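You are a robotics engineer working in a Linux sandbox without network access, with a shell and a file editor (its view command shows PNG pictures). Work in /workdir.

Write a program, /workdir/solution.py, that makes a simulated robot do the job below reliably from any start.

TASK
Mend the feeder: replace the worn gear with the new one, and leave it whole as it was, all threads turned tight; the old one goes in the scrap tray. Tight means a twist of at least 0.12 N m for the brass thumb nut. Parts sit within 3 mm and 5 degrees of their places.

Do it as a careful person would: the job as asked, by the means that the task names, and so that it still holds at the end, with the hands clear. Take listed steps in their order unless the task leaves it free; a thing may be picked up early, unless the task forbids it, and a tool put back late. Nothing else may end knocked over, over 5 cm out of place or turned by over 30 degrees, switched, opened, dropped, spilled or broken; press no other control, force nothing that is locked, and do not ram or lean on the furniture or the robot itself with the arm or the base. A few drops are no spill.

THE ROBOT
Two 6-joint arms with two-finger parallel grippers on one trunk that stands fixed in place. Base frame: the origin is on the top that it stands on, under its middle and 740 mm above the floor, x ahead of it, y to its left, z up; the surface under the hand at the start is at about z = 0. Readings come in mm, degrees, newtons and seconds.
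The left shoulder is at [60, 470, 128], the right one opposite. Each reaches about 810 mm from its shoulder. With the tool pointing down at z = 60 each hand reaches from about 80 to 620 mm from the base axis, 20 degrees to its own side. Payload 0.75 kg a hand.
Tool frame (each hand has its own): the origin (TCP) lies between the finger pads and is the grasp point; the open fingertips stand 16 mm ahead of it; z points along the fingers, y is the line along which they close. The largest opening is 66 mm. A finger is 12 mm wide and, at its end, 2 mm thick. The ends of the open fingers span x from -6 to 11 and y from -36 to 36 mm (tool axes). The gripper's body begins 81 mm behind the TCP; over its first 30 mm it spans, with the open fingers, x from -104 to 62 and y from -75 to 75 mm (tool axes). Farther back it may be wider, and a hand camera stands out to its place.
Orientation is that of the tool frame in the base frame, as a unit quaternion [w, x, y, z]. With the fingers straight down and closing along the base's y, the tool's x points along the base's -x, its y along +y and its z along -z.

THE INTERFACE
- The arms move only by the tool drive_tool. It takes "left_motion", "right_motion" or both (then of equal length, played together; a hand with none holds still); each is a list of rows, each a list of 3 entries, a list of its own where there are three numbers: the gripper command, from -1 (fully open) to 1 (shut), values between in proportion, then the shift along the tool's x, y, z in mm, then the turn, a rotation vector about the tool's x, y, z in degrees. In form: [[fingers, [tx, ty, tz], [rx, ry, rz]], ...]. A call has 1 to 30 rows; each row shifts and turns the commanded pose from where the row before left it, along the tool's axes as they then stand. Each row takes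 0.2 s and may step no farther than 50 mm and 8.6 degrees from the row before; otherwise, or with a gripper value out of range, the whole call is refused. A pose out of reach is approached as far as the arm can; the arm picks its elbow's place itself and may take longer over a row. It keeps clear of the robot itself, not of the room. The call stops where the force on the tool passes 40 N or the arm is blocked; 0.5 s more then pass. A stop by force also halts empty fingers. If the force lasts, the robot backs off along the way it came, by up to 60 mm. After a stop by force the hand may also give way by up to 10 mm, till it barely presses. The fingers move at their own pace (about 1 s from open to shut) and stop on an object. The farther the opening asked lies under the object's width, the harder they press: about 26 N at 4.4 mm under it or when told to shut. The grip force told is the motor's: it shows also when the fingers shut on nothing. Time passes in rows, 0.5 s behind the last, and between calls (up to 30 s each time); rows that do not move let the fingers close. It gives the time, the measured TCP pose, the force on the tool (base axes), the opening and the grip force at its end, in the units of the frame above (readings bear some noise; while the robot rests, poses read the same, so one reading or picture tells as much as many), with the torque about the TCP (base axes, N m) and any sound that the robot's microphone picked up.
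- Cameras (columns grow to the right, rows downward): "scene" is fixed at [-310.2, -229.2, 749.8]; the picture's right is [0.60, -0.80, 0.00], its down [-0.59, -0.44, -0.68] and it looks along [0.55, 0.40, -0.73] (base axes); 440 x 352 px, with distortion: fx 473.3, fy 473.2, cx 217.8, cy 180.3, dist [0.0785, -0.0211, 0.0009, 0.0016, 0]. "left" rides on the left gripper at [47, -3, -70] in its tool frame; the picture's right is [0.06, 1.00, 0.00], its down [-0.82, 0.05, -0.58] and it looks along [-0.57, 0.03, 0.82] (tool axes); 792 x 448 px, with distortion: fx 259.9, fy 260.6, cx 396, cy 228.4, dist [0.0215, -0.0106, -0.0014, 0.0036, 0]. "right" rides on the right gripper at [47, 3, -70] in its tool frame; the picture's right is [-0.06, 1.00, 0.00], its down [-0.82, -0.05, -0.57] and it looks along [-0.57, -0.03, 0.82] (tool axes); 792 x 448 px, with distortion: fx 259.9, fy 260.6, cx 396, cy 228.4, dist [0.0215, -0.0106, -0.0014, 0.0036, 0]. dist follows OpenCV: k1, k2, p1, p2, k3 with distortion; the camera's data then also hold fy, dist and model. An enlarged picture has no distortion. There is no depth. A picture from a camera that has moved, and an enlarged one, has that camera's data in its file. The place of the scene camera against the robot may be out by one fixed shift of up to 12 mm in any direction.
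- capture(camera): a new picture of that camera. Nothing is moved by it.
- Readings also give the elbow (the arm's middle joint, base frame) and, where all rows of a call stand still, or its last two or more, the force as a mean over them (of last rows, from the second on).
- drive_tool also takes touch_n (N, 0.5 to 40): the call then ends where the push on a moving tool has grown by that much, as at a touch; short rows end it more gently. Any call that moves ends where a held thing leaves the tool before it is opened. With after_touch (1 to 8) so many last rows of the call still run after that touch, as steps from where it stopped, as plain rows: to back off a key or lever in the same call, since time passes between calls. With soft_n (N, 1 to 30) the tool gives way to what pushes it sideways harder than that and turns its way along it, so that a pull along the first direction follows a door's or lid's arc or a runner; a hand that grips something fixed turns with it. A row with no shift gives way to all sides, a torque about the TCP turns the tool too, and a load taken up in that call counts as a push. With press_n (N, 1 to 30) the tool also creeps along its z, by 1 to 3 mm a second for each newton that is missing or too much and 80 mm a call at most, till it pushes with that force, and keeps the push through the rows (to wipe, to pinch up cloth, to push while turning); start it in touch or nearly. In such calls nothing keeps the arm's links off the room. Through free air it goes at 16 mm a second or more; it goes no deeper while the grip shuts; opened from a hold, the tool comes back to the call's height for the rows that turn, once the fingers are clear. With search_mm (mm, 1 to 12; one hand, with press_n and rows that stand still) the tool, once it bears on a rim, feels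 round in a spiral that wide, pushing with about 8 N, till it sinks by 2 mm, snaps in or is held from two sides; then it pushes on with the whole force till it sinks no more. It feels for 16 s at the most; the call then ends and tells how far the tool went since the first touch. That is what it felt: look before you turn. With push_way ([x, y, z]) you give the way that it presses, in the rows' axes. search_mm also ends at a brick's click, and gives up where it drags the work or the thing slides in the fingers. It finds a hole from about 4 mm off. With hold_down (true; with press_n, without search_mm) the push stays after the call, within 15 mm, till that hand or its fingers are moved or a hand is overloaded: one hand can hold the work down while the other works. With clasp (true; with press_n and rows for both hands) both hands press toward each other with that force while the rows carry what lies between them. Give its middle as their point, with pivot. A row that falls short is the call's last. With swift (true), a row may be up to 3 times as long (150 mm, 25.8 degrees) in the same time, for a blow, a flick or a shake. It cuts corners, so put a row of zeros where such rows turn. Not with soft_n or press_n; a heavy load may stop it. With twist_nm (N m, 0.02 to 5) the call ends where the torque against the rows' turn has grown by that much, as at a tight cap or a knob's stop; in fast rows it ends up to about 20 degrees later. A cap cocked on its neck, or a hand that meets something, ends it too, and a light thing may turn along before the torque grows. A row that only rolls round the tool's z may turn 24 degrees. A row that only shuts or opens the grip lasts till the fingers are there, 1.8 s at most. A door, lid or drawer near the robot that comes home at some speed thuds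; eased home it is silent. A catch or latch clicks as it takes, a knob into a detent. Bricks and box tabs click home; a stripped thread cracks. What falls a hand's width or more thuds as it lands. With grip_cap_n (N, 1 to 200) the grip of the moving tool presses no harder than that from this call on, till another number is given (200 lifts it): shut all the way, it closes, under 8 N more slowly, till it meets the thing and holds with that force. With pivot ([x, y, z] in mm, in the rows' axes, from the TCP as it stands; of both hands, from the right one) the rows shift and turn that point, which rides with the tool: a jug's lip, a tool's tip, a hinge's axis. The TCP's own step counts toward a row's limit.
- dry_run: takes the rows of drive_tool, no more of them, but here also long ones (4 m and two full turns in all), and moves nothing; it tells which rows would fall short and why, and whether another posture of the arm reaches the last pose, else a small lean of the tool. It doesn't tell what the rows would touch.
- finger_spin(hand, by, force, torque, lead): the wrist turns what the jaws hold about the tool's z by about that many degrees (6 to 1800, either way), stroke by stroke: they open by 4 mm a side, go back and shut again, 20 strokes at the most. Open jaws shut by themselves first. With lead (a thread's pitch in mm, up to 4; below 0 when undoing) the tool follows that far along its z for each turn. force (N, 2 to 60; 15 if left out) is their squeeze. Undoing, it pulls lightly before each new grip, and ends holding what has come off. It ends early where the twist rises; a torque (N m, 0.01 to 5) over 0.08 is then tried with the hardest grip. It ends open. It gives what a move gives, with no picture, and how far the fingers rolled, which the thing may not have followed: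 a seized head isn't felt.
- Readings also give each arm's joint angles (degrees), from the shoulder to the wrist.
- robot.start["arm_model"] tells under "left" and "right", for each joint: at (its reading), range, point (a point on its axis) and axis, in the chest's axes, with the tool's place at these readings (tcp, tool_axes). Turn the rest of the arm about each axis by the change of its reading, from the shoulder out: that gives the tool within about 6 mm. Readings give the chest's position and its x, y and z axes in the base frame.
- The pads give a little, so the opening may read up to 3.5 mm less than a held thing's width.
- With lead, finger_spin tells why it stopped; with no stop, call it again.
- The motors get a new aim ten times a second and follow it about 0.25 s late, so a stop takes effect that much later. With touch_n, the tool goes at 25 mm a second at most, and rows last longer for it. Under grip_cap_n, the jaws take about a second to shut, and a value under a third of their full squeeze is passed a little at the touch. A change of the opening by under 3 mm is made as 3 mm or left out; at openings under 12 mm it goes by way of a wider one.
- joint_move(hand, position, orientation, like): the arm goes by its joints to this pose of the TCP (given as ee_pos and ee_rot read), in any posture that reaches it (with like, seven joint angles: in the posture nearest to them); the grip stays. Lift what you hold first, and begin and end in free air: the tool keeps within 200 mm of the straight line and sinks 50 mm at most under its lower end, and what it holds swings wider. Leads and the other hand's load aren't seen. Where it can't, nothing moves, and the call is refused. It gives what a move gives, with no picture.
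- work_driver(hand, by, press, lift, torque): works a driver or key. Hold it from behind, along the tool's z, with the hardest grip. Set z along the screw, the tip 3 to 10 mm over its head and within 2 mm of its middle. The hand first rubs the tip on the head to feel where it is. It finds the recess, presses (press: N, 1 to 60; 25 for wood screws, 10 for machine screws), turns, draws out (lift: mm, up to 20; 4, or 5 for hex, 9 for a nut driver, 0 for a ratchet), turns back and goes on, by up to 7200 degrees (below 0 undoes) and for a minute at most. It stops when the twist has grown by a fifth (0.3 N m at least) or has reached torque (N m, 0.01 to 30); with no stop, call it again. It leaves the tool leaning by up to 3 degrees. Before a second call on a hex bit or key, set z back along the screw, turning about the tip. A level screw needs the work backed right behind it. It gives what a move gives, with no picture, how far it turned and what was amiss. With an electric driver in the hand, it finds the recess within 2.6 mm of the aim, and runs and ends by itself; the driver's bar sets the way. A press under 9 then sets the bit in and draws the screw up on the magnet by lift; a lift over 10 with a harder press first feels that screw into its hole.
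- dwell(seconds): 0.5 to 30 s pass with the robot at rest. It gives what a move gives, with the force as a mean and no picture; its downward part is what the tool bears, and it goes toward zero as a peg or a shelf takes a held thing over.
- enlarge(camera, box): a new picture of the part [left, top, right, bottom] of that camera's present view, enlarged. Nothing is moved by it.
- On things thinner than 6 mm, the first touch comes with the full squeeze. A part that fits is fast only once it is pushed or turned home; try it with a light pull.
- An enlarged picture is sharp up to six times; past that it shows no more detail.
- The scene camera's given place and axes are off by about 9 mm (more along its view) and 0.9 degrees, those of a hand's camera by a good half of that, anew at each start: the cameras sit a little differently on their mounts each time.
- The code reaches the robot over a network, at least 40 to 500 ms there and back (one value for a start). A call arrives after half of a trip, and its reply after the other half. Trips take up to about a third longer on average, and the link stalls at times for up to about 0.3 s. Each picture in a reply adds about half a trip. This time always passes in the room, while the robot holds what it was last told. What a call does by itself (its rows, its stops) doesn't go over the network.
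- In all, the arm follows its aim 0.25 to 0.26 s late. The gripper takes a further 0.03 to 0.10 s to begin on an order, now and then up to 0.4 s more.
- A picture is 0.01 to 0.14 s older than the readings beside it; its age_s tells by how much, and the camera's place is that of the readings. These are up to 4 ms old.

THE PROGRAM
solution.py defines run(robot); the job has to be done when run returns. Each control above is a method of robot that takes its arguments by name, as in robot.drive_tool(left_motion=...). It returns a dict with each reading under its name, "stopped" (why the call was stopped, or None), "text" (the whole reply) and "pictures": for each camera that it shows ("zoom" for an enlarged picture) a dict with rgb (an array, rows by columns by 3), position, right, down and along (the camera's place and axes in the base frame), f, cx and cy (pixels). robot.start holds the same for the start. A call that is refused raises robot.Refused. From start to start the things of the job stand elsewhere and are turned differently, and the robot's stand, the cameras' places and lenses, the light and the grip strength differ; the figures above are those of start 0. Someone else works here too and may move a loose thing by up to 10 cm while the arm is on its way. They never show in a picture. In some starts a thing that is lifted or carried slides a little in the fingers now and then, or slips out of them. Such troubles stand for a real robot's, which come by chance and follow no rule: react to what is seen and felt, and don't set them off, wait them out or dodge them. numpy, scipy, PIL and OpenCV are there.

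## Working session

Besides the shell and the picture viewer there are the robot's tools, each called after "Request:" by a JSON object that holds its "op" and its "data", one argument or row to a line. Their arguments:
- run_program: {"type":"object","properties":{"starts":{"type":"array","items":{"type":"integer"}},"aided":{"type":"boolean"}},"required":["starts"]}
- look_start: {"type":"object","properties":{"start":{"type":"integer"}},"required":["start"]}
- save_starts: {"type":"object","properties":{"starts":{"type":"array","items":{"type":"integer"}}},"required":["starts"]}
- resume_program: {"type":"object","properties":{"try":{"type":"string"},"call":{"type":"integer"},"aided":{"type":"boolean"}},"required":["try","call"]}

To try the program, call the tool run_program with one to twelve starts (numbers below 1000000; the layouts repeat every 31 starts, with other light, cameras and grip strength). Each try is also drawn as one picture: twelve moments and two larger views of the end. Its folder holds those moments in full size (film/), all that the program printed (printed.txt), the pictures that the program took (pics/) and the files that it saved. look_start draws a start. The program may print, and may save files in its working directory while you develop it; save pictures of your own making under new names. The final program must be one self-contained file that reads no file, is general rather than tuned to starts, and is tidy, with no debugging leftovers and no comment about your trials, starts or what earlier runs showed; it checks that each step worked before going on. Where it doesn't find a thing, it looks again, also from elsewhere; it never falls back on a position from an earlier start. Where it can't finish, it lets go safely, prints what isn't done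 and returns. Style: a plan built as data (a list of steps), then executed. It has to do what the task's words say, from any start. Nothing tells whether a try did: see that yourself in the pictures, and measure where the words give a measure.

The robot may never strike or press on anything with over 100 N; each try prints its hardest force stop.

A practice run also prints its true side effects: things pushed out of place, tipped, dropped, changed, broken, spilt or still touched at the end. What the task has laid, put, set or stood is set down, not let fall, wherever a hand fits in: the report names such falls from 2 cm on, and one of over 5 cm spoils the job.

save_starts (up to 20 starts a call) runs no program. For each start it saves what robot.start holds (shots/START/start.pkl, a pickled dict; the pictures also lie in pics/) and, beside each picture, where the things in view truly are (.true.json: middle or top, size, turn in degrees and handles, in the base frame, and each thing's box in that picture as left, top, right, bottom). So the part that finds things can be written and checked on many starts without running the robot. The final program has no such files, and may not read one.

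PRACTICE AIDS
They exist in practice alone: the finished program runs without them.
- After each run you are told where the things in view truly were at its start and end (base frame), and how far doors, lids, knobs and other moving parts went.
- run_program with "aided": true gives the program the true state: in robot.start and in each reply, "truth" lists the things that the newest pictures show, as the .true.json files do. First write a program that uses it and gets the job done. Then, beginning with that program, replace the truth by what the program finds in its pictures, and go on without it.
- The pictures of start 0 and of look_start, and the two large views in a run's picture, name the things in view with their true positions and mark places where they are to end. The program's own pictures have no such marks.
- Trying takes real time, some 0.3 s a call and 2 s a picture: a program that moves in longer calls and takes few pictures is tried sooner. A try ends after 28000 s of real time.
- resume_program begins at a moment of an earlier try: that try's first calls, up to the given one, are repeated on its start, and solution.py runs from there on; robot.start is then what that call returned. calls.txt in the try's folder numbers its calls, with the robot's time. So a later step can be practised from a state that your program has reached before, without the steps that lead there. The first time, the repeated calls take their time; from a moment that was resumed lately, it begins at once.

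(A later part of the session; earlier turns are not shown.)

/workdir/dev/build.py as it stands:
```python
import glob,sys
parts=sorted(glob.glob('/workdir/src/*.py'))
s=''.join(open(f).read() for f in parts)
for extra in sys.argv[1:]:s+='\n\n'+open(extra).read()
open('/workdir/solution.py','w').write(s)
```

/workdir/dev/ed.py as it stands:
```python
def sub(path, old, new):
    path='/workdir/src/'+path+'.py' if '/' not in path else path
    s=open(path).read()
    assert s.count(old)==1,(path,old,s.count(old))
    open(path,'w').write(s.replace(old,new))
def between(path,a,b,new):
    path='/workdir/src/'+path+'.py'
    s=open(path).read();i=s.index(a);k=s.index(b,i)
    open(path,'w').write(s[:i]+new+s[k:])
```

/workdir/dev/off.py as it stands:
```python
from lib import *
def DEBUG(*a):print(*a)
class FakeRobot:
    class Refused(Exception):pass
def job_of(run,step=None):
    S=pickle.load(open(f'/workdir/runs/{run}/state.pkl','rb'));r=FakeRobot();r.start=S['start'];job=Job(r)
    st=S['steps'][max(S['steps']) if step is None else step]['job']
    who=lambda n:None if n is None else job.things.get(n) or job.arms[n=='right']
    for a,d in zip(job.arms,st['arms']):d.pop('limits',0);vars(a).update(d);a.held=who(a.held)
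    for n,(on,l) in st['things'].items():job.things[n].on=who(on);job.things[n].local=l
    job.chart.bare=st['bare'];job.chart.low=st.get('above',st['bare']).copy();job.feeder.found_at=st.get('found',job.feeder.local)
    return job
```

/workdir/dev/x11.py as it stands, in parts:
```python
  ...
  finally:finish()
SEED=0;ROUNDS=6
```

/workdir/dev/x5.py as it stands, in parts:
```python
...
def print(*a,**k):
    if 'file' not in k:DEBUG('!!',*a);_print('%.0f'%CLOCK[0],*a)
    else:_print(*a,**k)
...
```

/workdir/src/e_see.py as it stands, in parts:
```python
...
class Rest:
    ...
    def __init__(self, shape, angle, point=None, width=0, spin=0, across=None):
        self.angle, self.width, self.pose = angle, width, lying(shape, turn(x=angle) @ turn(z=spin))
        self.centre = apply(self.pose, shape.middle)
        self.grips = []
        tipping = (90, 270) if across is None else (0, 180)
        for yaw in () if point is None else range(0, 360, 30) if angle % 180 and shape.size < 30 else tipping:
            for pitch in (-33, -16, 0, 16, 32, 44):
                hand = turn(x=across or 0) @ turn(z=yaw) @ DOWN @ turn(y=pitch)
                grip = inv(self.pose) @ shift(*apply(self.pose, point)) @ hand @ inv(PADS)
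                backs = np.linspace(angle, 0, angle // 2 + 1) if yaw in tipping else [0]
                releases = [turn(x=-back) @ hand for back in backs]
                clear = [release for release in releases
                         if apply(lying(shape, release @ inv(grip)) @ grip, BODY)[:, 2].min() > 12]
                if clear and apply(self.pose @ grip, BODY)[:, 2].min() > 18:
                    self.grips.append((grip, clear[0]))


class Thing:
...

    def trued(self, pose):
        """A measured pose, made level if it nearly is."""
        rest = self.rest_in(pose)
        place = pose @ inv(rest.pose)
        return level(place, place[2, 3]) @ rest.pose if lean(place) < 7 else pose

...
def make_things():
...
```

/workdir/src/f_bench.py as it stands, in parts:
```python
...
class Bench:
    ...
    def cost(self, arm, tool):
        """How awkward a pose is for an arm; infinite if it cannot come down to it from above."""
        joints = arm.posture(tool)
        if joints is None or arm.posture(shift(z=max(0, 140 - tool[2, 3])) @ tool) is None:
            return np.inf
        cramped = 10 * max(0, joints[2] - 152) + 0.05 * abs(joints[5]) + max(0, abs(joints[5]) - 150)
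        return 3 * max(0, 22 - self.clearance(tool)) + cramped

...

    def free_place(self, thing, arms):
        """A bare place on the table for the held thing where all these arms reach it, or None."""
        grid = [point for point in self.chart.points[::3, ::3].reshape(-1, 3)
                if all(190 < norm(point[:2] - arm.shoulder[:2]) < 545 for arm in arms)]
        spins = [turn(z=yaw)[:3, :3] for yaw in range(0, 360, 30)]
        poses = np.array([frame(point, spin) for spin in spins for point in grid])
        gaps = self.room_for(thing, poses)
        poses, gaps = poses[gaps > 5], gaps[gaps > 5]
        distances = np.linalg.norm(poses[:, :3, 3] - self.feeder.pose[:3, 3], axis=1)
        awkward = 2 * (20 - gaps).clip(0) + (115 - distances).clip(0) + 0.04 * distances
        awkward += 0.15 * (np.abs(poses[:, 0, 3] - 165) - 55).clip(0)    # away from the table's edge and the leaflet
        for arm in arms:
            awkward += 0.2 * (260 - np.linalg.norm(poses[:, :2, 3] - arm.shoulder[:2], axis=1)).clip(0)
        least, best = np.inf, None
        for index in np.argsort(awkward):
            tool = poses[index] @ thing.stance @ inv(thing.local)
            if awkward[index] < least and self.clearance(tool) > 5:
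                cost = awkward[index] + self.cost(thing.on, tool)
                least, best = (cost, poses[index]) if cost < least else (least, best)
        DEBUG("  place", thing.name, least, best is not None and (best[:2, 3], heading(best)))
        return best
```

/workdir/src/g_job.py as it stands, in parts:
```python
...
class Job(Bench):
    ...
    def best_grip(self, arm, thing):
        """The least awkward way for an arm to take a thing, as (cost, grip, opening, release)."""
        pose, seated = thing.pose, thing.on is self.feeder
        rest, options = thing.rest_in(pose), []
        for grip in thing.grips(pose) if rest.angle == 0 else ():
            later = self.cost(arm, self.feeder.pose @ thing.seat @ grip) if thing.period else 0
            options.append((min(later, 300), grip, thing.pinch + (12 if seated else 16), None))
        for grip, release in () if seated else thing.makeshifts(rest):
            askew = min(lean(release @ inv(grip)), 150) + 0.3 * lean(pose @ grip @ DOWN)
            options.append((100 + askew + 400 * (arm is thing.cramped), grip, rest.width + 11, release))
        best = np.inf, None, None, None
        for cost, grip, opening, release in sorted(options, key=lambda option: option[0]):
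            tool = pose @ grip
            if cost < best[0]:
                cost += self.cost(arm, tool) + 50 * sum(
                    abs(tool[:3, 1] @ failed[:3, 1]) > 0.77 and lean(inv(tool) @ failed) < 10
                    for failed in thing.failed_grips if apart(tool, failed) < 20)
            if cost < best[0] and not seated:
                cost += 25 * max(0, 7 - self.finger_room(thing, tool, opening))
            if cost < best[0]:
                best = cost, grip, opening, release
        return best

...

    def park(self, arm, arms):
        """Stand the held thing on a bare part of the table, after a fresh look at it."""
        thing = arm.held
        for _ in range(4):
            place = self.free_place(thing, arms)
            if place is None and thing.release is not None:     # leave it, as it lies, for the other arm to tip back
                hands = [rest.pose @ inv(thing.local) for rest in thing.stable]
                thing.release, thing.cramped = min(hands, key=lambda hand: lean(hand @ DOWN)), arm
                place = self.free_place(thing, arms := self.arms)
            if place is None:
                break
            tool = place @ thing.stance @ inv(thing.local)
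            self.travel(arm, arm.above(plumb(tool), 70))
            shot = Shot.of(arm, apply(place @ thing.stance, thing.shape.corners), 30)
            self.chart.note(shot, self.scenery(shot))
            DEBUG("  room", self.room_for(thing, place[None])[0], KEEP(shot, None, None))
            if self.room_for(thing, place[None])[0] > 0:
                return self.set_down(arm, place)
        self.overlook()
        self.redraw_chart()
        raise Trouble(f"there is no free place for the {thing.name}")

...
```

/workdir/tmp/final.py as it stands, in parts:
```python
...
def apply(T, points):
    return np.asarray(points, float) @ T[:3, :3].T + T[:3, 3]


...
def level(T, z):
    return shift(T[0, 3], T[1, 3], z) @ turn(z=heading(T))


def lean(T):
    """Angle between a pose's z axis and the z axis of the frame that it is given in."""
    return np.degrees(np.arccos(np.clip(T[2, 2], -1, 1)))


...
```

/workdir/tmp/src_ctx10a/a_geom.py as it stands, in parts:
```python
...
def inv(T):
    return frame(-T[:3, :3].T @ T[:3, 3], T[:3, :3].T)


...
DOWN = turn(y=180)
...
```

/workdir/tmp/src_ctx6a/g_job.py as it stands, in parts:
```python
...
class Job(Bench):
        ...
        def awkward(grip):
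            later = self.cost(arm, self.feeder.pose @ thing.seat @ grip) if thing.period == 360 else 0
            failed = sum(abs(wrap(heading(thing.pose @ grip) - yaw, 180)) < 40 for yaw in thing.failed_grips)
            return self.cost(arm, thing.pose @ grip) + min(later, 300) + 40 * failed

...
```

```bash
cd /workdir; cat src/a_geom.py; cat dev/ed.py; cat dev/xh.py dev/x5.py; cp -r src tmp/src_ctx11a
```

```text
from functools import lru_cache

import cv2
import numpy as np
from scipy.ndimage import minimum_filter1d
from scipy.spatial.distance import cdist
from scipy.spatial.transform import Rotation
DEBUG = print


# ---------------------------------------------------------------- geometry (mm, degrees)

def frame(pos=(0, 0, 0), rot=None):
    T = np.eye(4)
    T[:3, 3] = pos
    if rot is not None:
        T[:3, :3] = rot
    return T


def shift(x=0.0, y=0.0, z=0.0):
    return frame((x, y, z))


def turn(x=0.0, y=0.0, z=0.0):
    return frame(rot=Rotation.from_rotvec([x, y, z], degrees=True).as_matrix())


def inv(T):
    return frame(-T[:3, :3].T @ T[:3, 3], T[:3, :3].T)


def apply(T, points):
    return np.asarray(points, float) @ T[:3, :3].T + T[:3, 3]


def rotvec(T):
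    return Rotation.from_matrix(T[:3, :3]).as_rotvec(degrees=True)


def twist(T):
    """A small pose as six numbers: shift, then turn."""
    return np.r_[T[:3, 3], rotvec(T)]


def untwist(v):
    return shift(*v[:3]) @ turn(*v[3:])


def heading(T):
    return np.degrees(np.arctan2(T[1, 0], T[0, 0]))


def level(T, z):
    return shift(T[0, 3], T[1, 3], z) @ turn(z=heading(T))


def lean(T):
    """Angle between a pose's z axis and the z axis of the frame that it is given in."""
    return np.degrees(np.arccos(np.clip(T[2, 2], -1, 1)))


def wrap(angle, period=360.0):
    return (angle + period / 2) % period - period / 2


def unit(v):
    return v / (np.linalg.norm(v, axis=-1, keepdims=True) + 1e-12)


def norm(v):
    return float(np.linalg.norm(v))


def apart(a, b):
    """Distance between two poses as seen from above."""
    return norm(a[:2, 3] - b[:2, 3])


DOWN = turn(y=180)


def plumb(tool):
    """The nearest pose of a tool that points straight down."""
    return level(tool @ DOWN, tool[2, 3]) @ DOWN
def sub(path, old, new):
    path='/workdir/src/'+path+'.py' if '/' not in path else path
    s=open(path).read()
    assert s.count(old)==1,(path,old,s.count(old))
    open(path,'w').write(s.replace(old,new))
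def between(path,a,b,new):
    path='/workdir/src/'+path+'.py'
    s=open(path).read();i=s.index(a);k=s.index(b,i)
    open(path,'w').write(s[:i]+new+s[k:])
import pickle,time,traceback,os,glob
np.set_printoptions(precision=2,suppress=True,linewidth=200)
LOG=[];TRACE=[];STATE={};CLOCK=[0]
OUT=open('debug.txt','w')
def DEBUG(*a):
    print('%.0f'%CLOCK[0],*[('%.2f'%x if isinstance(x,(float,np.floating)) else x) for x in a],file=OUT,flush=True)
def KEEP(shot,thing,seen):
    a=shot.arm
    LOG.append(dict(tag=thing.name if thing else 'overview',t=CLOCK[0],h=a.side,rgb=cv2.imencode('.jpg',shot.view.rgb,[1,96])[1],f=shot.view.f,c=shot.view.centre,cam=a.camera,pose=a.pose,w=a.opening,T=seen,
        things={t.name:inv(a.eye)@t.pose for t in JOB.placed()},held=a.held.name if a.held else None))
    return '#%d'%(len(LOG)-1)
def TRUTH(arm):
    if not AIDED:return ''
    r=arm.robot.capture(camera=arm.side)
    return [(t['name'][-8:],t['centre'],t['yaw'],t['tilt']) for t in r.get('truth',[]) if 'centre' in t and t['centre'][2]>40 and 'leaf' not in t['name']]
class Spy:
    def __init__(s,r):s.r=r;s.start=r.start;s.n=0;s.last=None;s.Refused=r.Refused
    def __getattr__(s,k):
        def f(**kw):
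            r=getattr(s.r,k)(**kw);s.n+=1
            if 'clock' in r:
                CLOCK[0]=r['clock'];s.last=r
                for h in('left','right'):
                    if h+'_motion' in kw:
                        a=JOB.arms[h=='right'];m=kw[h+'_motion']
                        TRACE.append('%d t%.1f %s n%d g%.2f %s p%s q%s F%s T%s w%.1f/%.0f %s'%(s.n,r['clock'],h[0],len(m),m[0][0],np.sum([x[1]+x[2] for x in m],0).round(1).tolist(),r[h+'_ee_pos'],np.array(r[h+'_joint angles'])[JOINTS].tolist(),r[h+'_force'],r[h+'_wrist_torque'],r[h+'_grip_width'],r[h+'_grip_force'],r['stopped'] or ''))
                extra=[l for l in r['text'].split('\n') if not l.startswith(('left_','right_','chest','clock','left joints','right joints')) and l.strip()]
                if extra and k!='capture':DEBUG('    TEXT',' | '.join(extra)[:300])
            return r
        return f
def snapshot(job):
    who=lambda o:None if o is None else o.side if isinstance(o,Arm) else o.name
    return dict(arms=[{k:(who(v) if k=='held' else v) for k,v in vars(a).items() if k not in('robot','lens','limits','stops')} for a in job.arms],
        things={n:(who(t.on),t.local) for n,t in job.things.items()},found=job.feeder.found_at,bare=job.chart.bare.copy(),above=job.chart.low.copy())
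def restore(job,st):
    who=lambda n:None if n is None else job.things.get(n) or job.arms[n=='right']
    for a,d in zip(job.arms,st['arms']):d.pop('limits',0);vars(a).update(d);a.held=who(a.held)
    for n,(on,l) in st['things'].items():job.things[n].on=who(on);job.things[n].local=l
    job.chart.bare=st['bare'];job.chart.low=st.get('above',st['bare']).copy();job.feeder.found_at=st.get('found',job.feeder.local)
def begin(robot):
    global JOB,AIDED
    AIDED='truth' in robot.start;spy=Spy(robot);first=0;CLOCK[0]=robot.start['clock']
    if robot.start['clock']>1:
        best=None
        for f in glob.glob('/workdir/runs/*/state.pkl'):
            S=pickle.load(open(f,'rb'))
            for i,st in S['steps'].items():
                d=abs(st['clock']-robot.start['clock'])+np.abs(np.array(st['q'])-np.r_[robot.start['left_joint angles'],robot.start['right_joint angles']]).max()
                if best is None or d<best[0]:best=(d,S,i,f)
        d,S,first,f=best;print('resume',f,first,d);spy.start=S['start'];JOB=Job(spy);restore(JOB,S['steps'][first]['job'])
        for a in JOB.arms:a.read(robot.start)
    else:JOB=Job(spy)
    STATE.update(start={k:v for k,v in spy.start.items() if k!='truth'},steps={})
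    return spy,JOB,first
def mark(spy,job,i):
    r=spy.dwell(seconds=0.5)
    STATE['steps'][i]=dict(clock=r['clock'],q=np.r_[r['left_joint angles'],r['right_joint angles']],job=pickle.loads(pickle.dumps(snapshot(job))))
    DEBUG('== step',i,PLAN[i][0].__name__,PLAN[i][1:],'call',spy.n)
def finish():
    open('trace.txt','w').write('\n'.join(TRACE))
    pickle.dump(LOG,open('log.pkl','wb'));pickle.dump(STATE,open('state.pkl','wb'))
_print=print
def print(*a,**k):
    if 'file' not in k:DEBUG('!!',*a);_print('%.0f'%CLOCK[0],*a)
    else:_print(*a,**k)
def run(robot):
  spy,job,first=begin(robot)
  try:
    for i,step in list(enumerate(PLAN))[first:]:
        mark(spy,job,i)
        if job.carry_out(*step):
            job.give_up();print('Not done from',i,step[0].__name__,step[1:]);return
    print('mended')
  except Exception:
    print(traceback.format_exc()[-700:])
  finally:finish()
```

```bash
cd /workdir; PYTHONPATH=dev python3 - <<'E'
from ed import *
sub('e_see','''    def trued(self, pose):''','''    def falls_to(self, pose):
        """The way in which it comes to lie if it is let go in this pose; upright it tips over most easily."""
        return min(self.stable, key=lambda rest: lean(pose @ inv(rest.pose)) * (1 if rest.angle else 2))

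    def trued(self, pose):''')
sub('g_job','''            askew = min(lean(release @ inv(grip)), 150) + 0.3 * lean(pose @ grip @ DOWN)
''','''            tipped = release @ inv(grip)
            askew = min(lean(tipped) + 0.5 * thing.falls_to(tipped).angle, 195) + 0.3 * lean(pose @ grip @ DOWN)
''')
sub('f_bench','''    def free_place(self, thing, arms):''','''    def regrip(self, thing, place):
        """How awkward it will be to tip the held thing farther back from this place."""
        rest = thing.falls_to(thing.stance)
        pose = place @ level(thing.stance @ inv(rest.pose), 0) @ rest.pose
        return min((self.cost(thing.on, pose @ grip) for grip, release in rest.grips
                    if thing.falls_to(release @ inv(grip)) is not rest), default=0)

    def free_place(self, thing, arms):''')
sub('f_bench','''                cost = awkward[index] + self.cost(thing.on, tool)
''','''                cost = awkward[index] + self.cost(thing.on, tool)
                cost += min(40, self.regrip(thing, poses[index])) if cost < least else 0
''')
between('g_job','    def park(self, arm, arms):','            if place is None:\n                break','''    def park(self, arm, arms):
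        """Stand the held thing on a bare part of the table, after a fresh look at it."""
        thing = arm.held
        for _ in range(4):
            place = self.free_place(thing, arms)
            if place is None and thing.release is not None:     # leave it, as it lies, for the other arm to tip back
                hands = [rest.pose @ inv(thing.local) for rest in thing.stable]
                thing.release, thing.cramped, arms = min(hands, key=lambda hand: lean(hand @ DOWN)), arm, self.arms
                place = self.free_place(thing, arms)
''')
E
cd dev; cat > t22.py <<'E'
from off import *
import time
for th in make_things():
    if th.seat is not None:
        for r in th.rests:
            print(th.name,r.angle,[(round(lean(r.pose@g@DOWN)),round(lean(rel@inv(g))),th.falls_to(rel@inv(g)).angle) for g,rel in r.grips if lean(rel@inv(g))<r.angle-1])
job=job_of('050_start90',7)
th=job.things['lever'];arm=job.arms[0]
for name in('lever','cover','first nut','new gear'):
  th=job.things[name];keep=th.on,th.local
  for r in th.rests:
    for g,rel in [x for x in r.grips if lean(x[1]@inv(x[0]))<r.angle-1][2:3]:
        th.on,th.local,th.release=arm,inv(g),rel
        t=time.time();p=job.free_place(th,[arm]);print(name,r.angle,round(lean(th.stance)),'regrip',p is not None and job.regrip(th,p),'%.1f s'%(time.time()-t))
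  th.on,th.local=keep
E
python3 t22.py
```

```text
new gear 0 []
new gear 90 [(33, 18, 0), (16, 34, 90), (0, 50, 90), (16, 66, 90), (32, 84, 90), (33, 74, 90), (16, 58, 90), (0, 42, 90), (16, 26, 0), (32, 10, 0)]
new gear 180 [(33, 108, 90), (16, 124, 90), (0, 140, 180), (16, 156, 180), (32, 172, 180), (33, 164, 180), (16, 146, 180), (0, 130, 90), (16, 116, 90), (32, 100, 90)]
worn gear 0 []
worn gear 90 [(33, 18, 0), (16, 34, 90), (0, 50, 90), (16, 66, 90), (32, 84, 90), (33, 74, 90), (16, 58, 90), (0, 42, 90), (16, 26, 0), (32, 10, 0)]
lever 0 []
lever 57 [(34, 8, 0), (19, 2, 0), (10, 0, 0), (19, 2, 0), (33, 10, 0), (34, 8, 0), (19, 2, 0), (10, 0, 0), (19, 2, 0), (33, 10, 0)]
lever 90 [(33, 14, 0), (16, 28, 0), (0, 44, 90), (16, 60, 90), (32, 78, 90), (33, 66, 90), (16, 48, 90), (0, 32, 90), (16, 18, 0), (32, 4, 0)]
lever 180 [(33, 140, 180), (16, 132, 90), (0, 128, 90), (16, 132, 90), (32, 140, 180), (33, 140, 180), (16, 132, 90), (0, 128, 90), (16, 132, 90), (32, 140, 180)]
lever 90 [(33, 12, 0), (16, 24, 0), (0, 36, 57), (16, 50, 57), (32, 62, 57), (44, 74, 57), (33, 48, 57), (16, 36, 57), (0, 26, 0), (16, 16, 0), (32, 6, 0), (44, 0, 0)]
lever 90 [(33, 12, 0), (16, 24, 0), (0, 36, 57), (16, 50, 57), (32, 62, 57), (44, 74, 57), (33, 48, 57), (16, 36, 57), (0, 26, 0), (16, 16, 0), (32, 6, 0), (44, 0, 0)]
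cover 0 []
cover 124 [(46, 48, 124), (37, 42, 124), (34, 38, 0), (37, 42, 124), (45, 48, 124), (46, 48, 124), (37, 42, 124), (34, 38, 0), (37, 42, 124), (45, 48, 124)]
cover 180 [(33, 140, 124), (16, 132, 124), (0, 128, 124), (16, 134, 124), (32, 142, 124), (33, 140, 124), (16, 132, 124), (0, 128, 124), (16, 134, 124), (32, 142, 124)]
cover 90 [(33, 14, 0), (16, 24, 0), (0, 36, 0), (16, 48, 0), (32, 60, 124), (44, 68, 124), (33, 46, 0), (16, 36, 0), (0, 26, 0), (16, 16, 0), (32, 8, 0), (44, 2, 0)]
first nut 0 []
first nut 43 [(33, 0, 0), (16, 0, 0), (0, 4, 0), (16, 18, 43), (32, 35, 43), (33, 27, 43), (16, 10, 0), (0, 0, 0), (16, 0, 0), (32, 0, 0)]
first nut 90 [(33, 18, 43), (16, 34, 43), (0, 50, 43), (16, 66, 43), (32, 82, 90), (33, 72, 90), (16, 56, 43), (0, 40, 43), (16, 24, 43), (32, 10, 0)]
first nut 180 [(33, 106, 90), (16, 122, 90), (0, 140, 180), (16, 156, 180), (32, 172, 180), (33, 164, 180), (16, 146, 180), (0, 128, 90), (16, 114, 90), (32, 98, 90)]
second nut 0 []
second nut 43 [(33, 0, 0), (16, 0, 0), (0, 4, 0), (16, 18, 43), (32, 35, 43), (33, 27, 43), (16, 10, 0), (0, 0, 0), (16, 0, 0), (32, 0, 0)]
second nut 90 [(33, 18, 43), (16, 34, 43), (0, 50, 43), (16, 66, 43), (32, 82, 90), (33, 72, 90), (16, 56, 43), (0, 40, 43), (16, 24, 43), (32, 10, 0)]
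second nut 180 [(33, 106, 90), (16, 122, 90), (0, 140, 180), (16, 156, 180), (32, 172, 180), (33, 164, 180), (16, 146, 180), (0, 128, 90), (16, 114, 90), (32, 98, 90)]
  place lever 7.716422555405588 (array([108.,  96.]), np.float64(-30.00000000000003))
lever 57 0 regrip 0 0.4 s
  place lever 11.779263706407932 (array([144., 216.]), np.float64(180.0))
lever 90 44 regrip 1.5767641831058528 1.7 s
  place lever 11.982491317720788 (array([132., 156.]), np.float64(-30.00000000000003))
lever 180 128 regrip 1.6071383057340214 0.9 s
  place lever 8.994262189632476 (array([132., 108.]), np.float64(-30.00000000000003))
lever 90 36 regrip 1.3698992561961179 1.4 s
  place lever 10.033800206245576 (array([120.,  84.]), np.float64(-30.00000000000003))
lever 90 36 regrip 3.2343210271936886 2.2 s
  place cover 13.633422765546268 (array([144., 192.]), np.float64(180.0))
cover 124 38 regrip 0 0.7 s
  place cover 15.797346814242601 (array([168., 192.]), np.float64(150.0))
cover 180 128 regrip 1.261946538154402 0.9 s
  place cover 6.847348282279619 (array([120.,  84.]), np.float64(-30.00000000000003))
cover 90 36 regrip 0 0.4 s
  place first nut 7.946403739385936 (array([120.,  84.]), np.float64(-30.00000000000003))
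first nut 43 4 regrip 0 0.8 s
  place first nut 9.772677511259863 (array([120.,  84.]), np.float64(-30.00000000000003))
first nut 90 50 regrip 1.9272934701559479 2.2 s
  place first nut 10.153908248440842 (array([120.,  96.]), np.float64(-30.00000000000003))
first nut 180 140 regrip 1.9233671931628038 1.9 s
  place new gear 11.659743010377774 (array([144., 156.]), np.float64(-30.00000000000003))
new gear 90 50 regrip 1.601161744702354 1.5 s
  place new gear 10.117411709525545 (array([120.,  96.]), np.float64(-30.00000000000003))
new gear 180 140 regrip 1.9233759563951622 1.3 s
```

```bash
cd /workdir; PYTHONPATH=dev python3 - <<'E'
from ed import *
sub('e_see','''        """The way in which it comes to lie if it is let go in this pose; upright it tips over most easily."""
        return min(self.stable, key=lambda rest: lean(pose @ inv(rest.pose)) * (1 if rest.angle else 2))
''','''        """The way in which it comes to lie if it is let go in this pose; it leaves a tall stance more easily."""
        return min(self.stable, key=lambda rest: lean(pose @ inv(rest.pose)) * rest.height ** 2)
''')
sub('e_see','''        self.centre = apply(self.pose, shape.middle)
''','''        self.centre, self.height = apply(self.pose, shape.middle), apply(self.pose, shape.points)[:, 2].mean()
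''')
E
cd dev; python3 t22.py | grep -v second | head -22
```

```text
new gear 0 []
new gear 90 [(33, 18, 0), (16, 34, 0), (0, 50, 0), (16, 66, 90), (32, 84, 90), (33, 74, 90), (16, 58, 90), (0, 42, 0), (16, 26, 0), (32, 10, 0)]
new gear 180 [(33, 108, 90), (16, 124, 90), (0, 140, 180), (16, 156, 180), (32, 172, 180), (33, 164, 180), (16, 146, 180), (0, 130, 180), (16, 116, 90), (32, 100, 90)]
worn gear 0 []
worn gear 90 [(33, 18, 0), (16, 34, 0), (0, 50, 0), (16, 66, 90), (32, 84, 90), (33, 74, 90), (16, 58, 90), (0, 42, 0), (16, 26, 0), (32, 10, 0)]
lever 0 []
lever 57 [(34, 8, 0), (19, 2, 0), (10, 0, 0), (19, 2, 0), (33, 10, 0), (34, 8, 0), (19, 2, 0), (10, 0, 0), (19, 2, 0), (33, 10, 0)]
lever 90 [(33, 14, 0), (16, 28, 0), (0, 44, 90), (16, 60, 90), (32, 78, 90), (33, 66, 90), (16, 48, 90), (0, 32, 90), (16, 18, 0), (32, 4, 0)]
lever 180 [(33, 140, 90), (16, 132, 90), (0, 128, 90), (16, 132, 90), (32, 140, 90), (33, 140, 90), (16, 132, 90), (0, 128, 90), (16, 132, 90), (32, 140, 90)]
lever 90 [(33, 12, 0), (16, 24, 0), (0, 36, 0), (16, 50, 90), (32, 62, 90), (44, 74, 90), (33, 48, 90), (16, 36, 0), (0, 26, 0), (16, 16, 0), (32, 6, 0), (44, 0, 0)]
lever 90 [(33, 12, 0), (16, 24, 0), (0, 36, 0), (16, 50, 90), (32, 62, 90), (44, 74, 90), (33, 48, 90), (16, 36, 0), (0, 26, 0), (16, 16, 0), (32, 6, 0), (44, 0, 0)]
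cover 0 []
cover 124 [(46, 48, 0), (37, 42, 0), (34, 38, 0), (37, 42, 0), (45, 48, 0), (46, 48, 0), (37, 42, 0), (34, 38, 0), (37, 42, 0), (45, 48, 0)]
cover 180 [(33, 140, 124), (16, 132, 124), (0, 128, 124), (16, 134, 124), (32, 142, 124), (33, 140, 124), (16, 132, 124), (0, 128, 124), (16, 134, 124), (32, 142, 124)]
cover 90 [(33, 14, 0), (16, 24, 0), (0, 36, 0), (16, 48, 0), (32, 60, 0), (44, 68, 0), (33, 46, 0), (16, 36, 0), (0, 26, 0), (16, 16, 0), (32, 8, 0), (44, 2, 0)]
first nut 0 []
first nut 43 [(33, 0, 0), (16, 0, 0), (0, 4, 0), (16, 18, 0), (32, 35, 43), (33, 27, 0), (16, 10, 0), (0, 0, 0), (16, 0, 0), (32, 0, 0)]
first nut 90 [(33, 18, 0), (16, 34, 43), (0, 50, 43), (16, 66, 43), (32, 82, 90), (33, 72, 90), (16, 56, 43), (0, 40, 43), (16, 24, 0), (32, 10, 0)]
first nut 180 [(33, 106, 90), (16, 122, 180), (0, 140, 180), (16, 156, 180), (32, 172, 180), (33, 164, 180), (16, 146, 180), (0, 128, 180), (16, 114, 180), (32, 98, 90)]
  place lever 7.716422555405588 (array([108.,  96.]), np.float64(-30.00000000000003))
lever 57 0 regrip 0 0.3 s
  place lever 11.779263706407932 (array([144., 216.]), np.float64(180.0))
```

```bash
cd /workdir; cat >> dev/x11.py <<'E'
_find=Job.find
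def find(self,thing,fresh=True):
    try:return _find(self,thing,fresh)
    except Trouble as e:
        if 'cannot be found' in str(e):raise RuntimeError('not found')
        raise
Job.find=find
E
sed -i 's/SEED=0;ROUNDS=6/SEED=1;ROUNDS=4/' dev/x11.py; python3 dev/build.py dev/xh.py dev/x11.py
```

```text
(no output)
```

Request:
{"op": "resume_program", "data": {
  "try": "044_start72",
  "call": 210,
  "aided": true
}}

```text
start 72: the program ran to its end; ended at 977 s after 201 calls; force stops 0; side effects: feeder base is still touched; feeder cover is still touched; picture: runs/051_start72/film.png
truly, at the start (base frame, mm): filament feeder middle [217.0, 39.0, 46.0], turned -107.0 degrees; new gear middle [153.0, 242.0, 16.0], turned 98.0 degrees; idler lever middle [204.0, 27.0, 68.0], turned -107.0 degrees; feeder cover middle [217.0, 39.0, 89.0], turned -107.0 degrees; brass thumb nut middle [227.0, 72.0, 93.0], turned -107.0 degrees; brass thumb nut middle [206.0, 5.0, 93.0], turned -107.0 degrees; worn gear middle [217.0, 39.0, 65.0], turned -107.0 degrees; scrap tray top [123.0, -131.0, 4.0], turned -83.0 degrees; feeder leaflet middle [422.0, 171.0, 133.0], turned -82.0 degrees; scrap tray middle [123.0, -131.0, 11.0], turned -83.0 degrees; spares board middle [92.0, 232.0, 8.0], turned -78.0 degrees
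truly, at the end (base frame, mm): filament feeder middle [215.0, 38.0, 46.0], turned -107.0 degrees; new gear middle [153.0, 242.0, 16.0], turned 98.0 degrees; idler lever middle [202.0, 26.0, 68.0], turned -107.0 degrees; feeder cover middle [223.0, 51.0, 78.0], turned 156.0 degrees; brass thumb nut middle [97.0, -30.0, 7.0], turned -47.0 degrees; brass thumb nut middle [100.0, 67.0, 7.0], turned -80.0 degrees; worn gear middle [215.0, 37.0, 65.0], turned -107.0 degrees; scrap tray top [123.0, -131.0, 4.0], turned -83.0 degrees; feeder leaflet middle [422.0, 171.0, 133.0], turned -82.0 degrees; spares board middle [92.0, 232.0, 8.0], turned -78.0 degrees; scrap tray middle [123.0, -131.0, 11.0], turned -83.0 degrees
resume /workdir/runs/044_start72/state.pkl 6 0.0
Trouble: the cover was dropped.
Trouble: a place is out of reach.
Trouble: a place is out of reach.
Trouble: a place is out of reach.
Trouble: a place is out of reach.
Trouble: the fingers do not get round the cover.
round 0 FAILED cpu 264 s 615
```

```bash
cd /workdir; cut -c1-260 runs/051_start72/debug.txt | head -120; tail -20 runs/051_start72/trace.txt
```

```text
336 == step 6 set_aside ('cover',) call 1
336   grip cost 4.19 slant 0.00 rest 0 to False room 3.40
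340   feeder 25 0.98 [-0.9   3.78 -0.05  0.29  0.4   0.23] at [237.49  48.21  -0.05] #0
346   feeder 0 0.96 [ 0.35 -0.54  0.41 -0.09 -0.06 -0.04] at [234.34  46.33   0.41] #1
351   take cover [-0.11  0.    0.46 -0.51 -0.19 -0.12] -3.40
352   opening 12.80
355   in hand cover 0.92 [-0.04 -0.02 -0.37  0.07 -0.56  0.07] #2
359 !! DROP cover -5.07 1.41 105.43
362    truth [([222.0, 55.0, 75.0], 161.0, 44)]
369   feeder 25 0.76 [-1.26  1.37 -0.12  0.04  0.2   0.07] at [236.61  47.05  -0.11] #3
369   cover 12 0.27 [-10.25   8.54  -1.93  -0.05   0.03   0.03] at [247.39  52.71  78.07] #4
375   overview #5
377   overview #6
380   overview #7
386   overview #8
389   overview #9
391   overview #10
391   sighting cover 0.65 [ 124.32 -175.94   -8.03] -176.23 0.88
391   sighting cover 0.64 [203.49  -5.07   0.5 ] 160.41 0.64
402   identify cover [ 0.64  0.54  0.58  0.52  0.54  0.51 31.71 17.11 16.45  7.66  4.06  2.18] [ 126.07 -182.66   30.31] 75.80 #11
402   cover 3 0.67 [-0.   -0.03 -0.02  0.04  0.   -0.06] at [ 126.09 -182.66   30.29] #12
420   cross [-303   32   76] 1 ['#13', '#14']
420   sighting cover 0.59 [  95.14 -131.79   19.64] -85.67 124.45
420   sighting cover 0.56 [-45.51 441.    16.18] -0.57 122.68
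435   identify cover [ 0.61  0.71  0.57  0.56  0.59  0.54 31.71 23.64 21.35 16.82 13.39 10.02] [  89.88 -141.72   21.26] 74.92 #15
435   cover 3 0.60 [ 1.15  5.25  0.98  0.04 -0.06  0.12] at [  89.29 -139.27   26.11] #16
459   cross [-123   32   75 -186   21   75 -244   24   79] 3 ['#17', '#18']
472   identify cover [ 0.65  0.65  0.64  0.63  0.63  0.77 75.76 71.87 68.9  67.49 64.15 58.67] [-59.52 433.    29.26] 108.23 #19
472   cover 3 0.66 [-3.11  0.09 -0.15 -0.08  0.21  0.13] at [-56.42 432.73  29.41] #20
492   overview #21
495   overview #22
497   overview #23
503   overview #24
506   overview #25
509   overview #26
509   sighting cover 0.64 [ 124.24 -175.11   -6.83] -176.08 0.41
509   sighting cover 0.63 [203.55  -6.17   0.08] 160.41 0.41
520   identify cover [  0.71   0.69   0.55   0.6    0.57   0.43  48.49  43.74  23.15  21.15  18.77 -10.33] [ 130.65 -180.8    17.97] 73.72 #27
520   cover 3 0.71 [ 0.6   1.    0.14 -0.04 -0.07 -0.03] at [ 130.32 -180.99   19.09] #28
538   cross [ -87   48   74 -184   44   73] 2 ['#29', '#30']
538   sighting cover 0.64 [-44.08 440.51  15.89] -0.18 122.97
538   sighting cover 0.57 [131.89 -80.07  18.1 ] -176.19 123.99
538   sighting cover 0.56 [ 126.76 -179.45   21.17] -175.99 122.18
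561   identify cover [ 0.68  0.62  0.6   0.56  0.56  0.55 75.79 50.44 43.22 29.1  28.64 23.23] [-57.25 410.82  26.41] 75.19 #31
561   cover 3 0.69 [-0.06  0.78 -0.15 -0.07 -0.04 -0.19] at [-57.17 410.47  27.12] #32
578   overview #33
581   overview #34
584   overview #35
590   overview #36
592   overview #37
595   overview #38
595   sighting cover 0.59 [203.39  -5.93  -0.15] 160.59 0.31
595   sighting cover 0.60 [-46.3  440.21  16.48] -0.51 122.38
595   sighting cover 0.60 [  96.26 -141.     18.23] -85.76 123.88
595   sighting cover 0.57 [373.09  -8.64  15.69] -92.79 122.87
595   sighting cover 0.56 [ 129.12 -182.27   11.07] -175.81 121.54
623   identify cover [ 0.7   0.7   0.69  0.69  0.63  0.56 82.57 81.04 78.43 76.85 57.47 31.08] [-53.75 417.86  27.5 ] 104.64 #39
623   cover 3 0.71 [-0.64 -1.32 -0.27 -0.11 -0.09  0.36] at [-54.47 418.46  26.34] #40
642   overview #41
645   overview #42
647   overview #43
653   overview #44
656   overview #45
659   overview #46
659   sighting cover 0.69 [ 132.2  -175.89   -9.65] -176.09 0.63
659   sighting cover 0.61 [202.89  -6.09   0.6 ] 160.48 0.50
659   sighting cover 0.58 [-64.09 155.97   1.08] 87.22 0.25
670   identify cover [ 0.75  0.73  0.57  0.59  0.56  0.53 55.39 51.15 25.76 24.26 11.6   2.98] [ 134.66 -178.74   10.1 ] 73.88 #47
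670   cover 3 0.73 [ 0.11 -0.36 -0.03  0.   -0.04 -0.01] at [ 134.65 -178.67    9.73] #48
689   cross [-104   51   74 -177   55   74] 2 ['#49', '#50']
697   identify cover [  0.48   0.47   0.47   0.45   0.45   0.45  -6.18 -12.29 -13.08 -19.75 -21.47 -23.92] [-62.87 135.41  35.12] 43.12 #51
697   sighting cover 0.61 [  96.03 -140.99   18.31] -85.80 123.85
697   sighting cover 0.60 [366.93   0.17   6.78] -82.81 123.54
697   sighting cover 0.60 [125.61 -83.03  12.43] -175.85 124.07
697   sighting cover 0.59 [-46.21 440.07  16.22] -0.43 122.56
697   sighting cover 0.58 [ -75.75 -414.04   14.98] 177.20 123.83
726   identify cover [ 0.78  0.6   0.66  0.53  0.51  0.45 65.85 26.33 17.76 10.82  4.87 -8.94] [  87.38 -141.14   25.3 ] 78.32 #52
726   cover 3 0.78 [-0.01 -0.01 -0.01  0.03  0.01  0.05] at [  87.37 -141.15   25.29] #53
745   cross [-168   66   78] 1 ['#54', '#55']
749   identify cover [ 0.64  0.63  0.56  0.53  0.55  0.53 51.45 51.4  15.36 12.01  9.88  7.68] [126.59 -90.18  -5.8 ] 2.05 #56
749   cover 3 0.62 [-0.02  0.12 -0.12 -0.06 -0.01 -0.08] at [126.56 -90.06  -5.92] #57
767   cross [-17  51   2 -35  51   2] 2 ['#58', '#59']
777   identify cover [  0.61   0.59   0.49   0.45   0.43   0.43  29.4   20.29  -1.13  -9.94 -19.7  -21.97] [-59.71 420.12  26.79] 73.96 #60
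777   cover 3 0.61 [-0.01  0.04  0.   -0.01  0.   -0.  ] at [-59.71 420.12  26.83] #61
802   overview #62
804   overview #63
807   overview #64
813   overview #65
816   overview #66
818   overview #67
818   sighting cover 0.62 [203.16  -5.98   0.14] 160.54 0.38
818   sighting cover 0.57 [-64.12 154.86   0.88] 87.21 0.26
836   identify cover [  0.5    0.46   0.43   0.4    0.32   0.42  -0.31 -12.34 -26.84 -32.18 -36.08 -41.74] [-58.11 173.25  45.29] 76.64 #68
836   sighting cover 0.65 [127.65 -81.21  15.91] -175.85 124.23
836   sighting cover 0.60 [  97.77 -140.73   18.05] -88.77 123.88
836   sighting cover 0.57 [-45.85 438.68  20.07] -0.96 122.12
858   identify cover [ 0.66  0.56  0.56  0.54  0.52  0.51 36.3  13.75 12.25 11.52  7.9   6.72] [121.94 -76.25  23.55] 75.45 #69
858   cover 3 0.66 [ 0.2  -0.32 -0.03  0.01  0.    0.  ] at [121.82 -76.2   23.19] #70
882   cross [-97  36  75] 1 ['#71', '#72']
885   identify cover [  0.53   0.54   0.49   0.49   0.49   0.48  11.76   5.35  -3.66  -3.73  -3.73 -10.01] [  91.14 -141.05   26.61] 77.07 #73
901   identify cover [  0.37   0.31   0.3    0.38   0.36   0.38 -22.86 -45.55 -46.23 -47.18 -51.74 -54.53] [-37.76 410.72  52.2 ] 104.42 #74
918   feeder 25 0.80 [ 0.03 -2.33 -0.96 -0.05 -0.1   0.01] at [233.72  46.64  -0.96] #75
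918   at feeder #76
918   sighting cover 0.91 [240.59  61.84  72.75] -21.92 135.06
930   identify cover [  0.92   0.91   0.83   0.83   0.83   0.83 204.66 200.72 162.2  162.09 162.09 162.05] [239.72  56.68  68.23] 44.57 #77
930   cover 3 0.91 [ 0.01  0.03  0.04  0.05 -0.    0.  ] at [239.71  56.69  68.28] #78
954   cross [464 205  45 461 201  45 345 162 135 345 162 135 345 162 135 344 162 135] 6 ['#79', '#80']
960   cover 10 0.89 [ 0.32 -0.43  0.33 -0.01 -0.15  0.1 ] at [239.63  57.3   68.16] #81
960   mark 15.31
960    found [241.71  62.7   74.04] lean 44.55 from feeder [-16.79   2.2   74.07]
960   grip cost 306.18 slant 44.55 rest 0 to False room -4.90
967   cover 25 0.75 [ 0.81  0.99 -0.26 -0.09  1.06 -0.45] at [238.54  56.77  68.65] #82
970   cover 6 0.89 [ 0.18  0.43 -0.16 -0.18  0.63 -0.06] at [238.21  56.45  68.84] #83
974     settle 4  [-1.   -0.93 -0.94 -0.15  0.36 -0.23]
977     settle 1 blocked [-11.46  -2.38  -2.81   0.13   0.61  -1.71]
977   take cover [-11.46  -2.38  -2.81   0.13   0.61  -1.71] 7.70
170 t876.5 r n24 g-1.00 [2.5, 34.3, 9.4, -0.8, 0.5, 149.7] p[93.9, -36.5, 190.6] q[84.9, 15.5, 76.5, 1.3, 88.7, 144.2] F[-0.1, -8.6, -2.3] T[0.21, 0.01, -0.01] w65.9/0 
172 t882.3 r n24 g-1.00 [5.3, -115.2, -8.9, -0.4, 1.3, -149.2] p[114.9, -186.7, 195.2] q[77.8, -13.0, 110.5, 1.7, 82.4, -11.7] F[0.9, 7.5, 0.5] T[0.25, -0.08, -0.03] w65.9/0 
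174 t884.6 r n6 g-1.00 [-44.9, 30.9, -4.9, -0.1, 0.8, -0.6] p[83.8, -147.0, 200.7] q[84.7, -6.4, 102.5, 1.9, 83.9, -5.8] F[0.6, -7.8, -3.6] T[0.25, 0.06, -0.02] w65.9/0 
176 t896.3 r n17 g-1.00 [104.6, -219.1, -109.9, -0.7, -2.8, 89.4] p[197.3, -397.8, 302.4] q[24.6, -36.1, 107.3, 2.6, 108.9, 24.7] F[0.7, 1.2, -4.9] T[0.05, -0.27, -0.05] w65.9/0 
177 t900.9 l n20 g-1.00 [137.7, -122.2, 109.1, -10.8, 4.6, 118.5] p[-45.2, 450.8, 204.3] q[164.4, -47.1, 131.8, 2.9, 99.0, 43.7] F[0.5, 0.8, 4.9] T[0.19, -0.24, -0.02] w65.9/0 
179 t917.7 l n18 g-1.00 [-356.5, 277.8, -92.2, 4.9, -7.6, -59.7] p[228.6, 70.2, 272.8] q[65.2, 17.9, 57.2, 4.4, 106.4, 5.5] F[-5.1, 10.5, -6.5] T[-0.14, 0.03, -0.05] w65.9/0 
182 t929.8 l n5 g-1.00 [2.6, -9.9, 10.1, -0.4, 0.7, 0.1] p[219.5, 65.2, 262.4] q[66.6, 18.3, 58.8, 4.2, 105.3, 6.6] F[3.3, -7.8, 6.0] T[0.24, 0.18, -0.07] w65.9/0 
184 t947.2 l n13 g-1.00 [94.6, 67.7, 10.4, -0.2, -1.1, 59.6] p[285.9, 168.4, 242.2] q[51.0, 5.3, 80.9, 4.1, 96.7, -68.9] F[6.7, -9.3, 4.7] T[0.26, 0.11, -0.04] w65.9/0 
186 t953.9 l n28 g-1.00 [-9.6, -121.4, 9.3, -0.3, 0.7, -179.0] p[187.9, 4.5, 244.0] q[73.1, 31.2, 41.5, 4.0, 110.1, 132.6] F[-4.2, 14.7, -8.2] T[-0.24, -0.13, 0.04] w65.9/0 
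188 t959.9 l n20 g-1.00 [-37.5, 47.7, 19.6, 1.0, 1.0, 118.9] p[226.1, 59.4, 214.6] q[66.1, 18.7, 67.3, 4.2, 96.6, 6.1] F[4.8, -12.4, 2.9] T[0.25, 0.04, -0.02] w65.9/0 
190 t963.0 l n1 g0.13 [0.0, 0.0, 0.0, 0.0, 0.0, 0.0] p[226.2, 59.5, 214.3] q[66.1, 18.6, 67.5, 4.2, 96.4, 6.1] F[5.1, -13.0, 4.3] T[0.26, 0.05, -0.04] w29.0/0 
191 t966.8 l n16 g0.13 [8.3, 78.4, 66.0, 46.7, -2.7, -38.0] p[255.1, 105.1, 144.4] q[41.7, 3.7, 115.8, 57.7, 57.7, -11.1] F[1.7, 0.4, 4.2] T[0.1, 0.09, -0.24] w29.0/0 
193 t969.2 l n5 g0.13 [2.0, 5.3, 39.1, -0.5, -0.7, -0.3] p[244.5, 81.6, 114.8] q[45.9, 7.7, 117.2, 62.4, 51.0, -14.5] F[1.7, 0.3, 3.3] T[-0.02, 0.22, -0.22] w29.0/0 
194 t970.2 l n2 g0.13 [1.1, 0.6, 3.2, -1.0, -0.2, 0.3] p[241.9, 80.6, 111.0] q[46.9, 7.7, 117.2, 61.0, 49.9, -13.2] F[-1.4, 0.6, 0.4] T[-0.05, 0.0, 0.09] w29.0/0 
196 t971.5 l n2 g0.13 [0.1, -1.8, 2.7, -0.2, -0.5, -0.3] p[241.4, 79.4, 110.5] q[47.2, 7.7, 117.2, 60.9, 49.4, -12.6] F[-1.2, 2.7, 2.9] T[0.01, 0.19, -0.21] w29.0/0 
197 t972.5 l n2 g0.13 [0.5, -1.0, 1.1, 0.0, -0.1, 0.4] p[241.8, 78.7, 109.6] q[47.4, 7.7, 117.3, 60.8, 48.7, -12.6] F[0.3, 3.0, 1.6] T[-0.04, 0.21, -0.14] w29.2/1 
198 t973.5 l n2 g0.13 [1.3, -1.3, 0.1, 0.3, 0.3, 0.2] p[241.8, 78.6, 109.6] q[47.4, 7.7, 117.3, 61.0, 48.7, -13.1] F[2.0, 0.9, 2.2] T[0.15, -0.21, 0.03] w29.4/2 
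199 t974.5 l n2 g0.13 [1.1, -1.1, 0.2, 0.3, 0.3, -0.1] p[241.5, 79.1, 110.1] q[47.3, 7.7, 117.4, 61.3, 49.1, -13.1] F[2.2, 1.5, 2.2] T[0.13, -0.24, 0.07] w29.4/1 
200 t976.0 l n5 g0.13 [-3.2, 0.7, 18.9, 0.2, -0.2, 0.1] p[248.7, 70.6, 99.3] q[47.4, 10.2, 116.6, 63.7, 47.2, -15.1] F[-0.9, 9.5, 5.2] T[0.01, 0.09, -0.34] w29.2/0 
201 t977.0 l n2 g0.13 [10.3, -2.0, 6.9, -1.2, 1.5, 0.9] p[248.2, 69.3, 99.6] q[47.8, 10.1, 116.5, 63.2, 46.7, -14.1] F[6.8, 6.8, 7.7] T[-0.22, 0.18, -0.15] w29.8/3 
```

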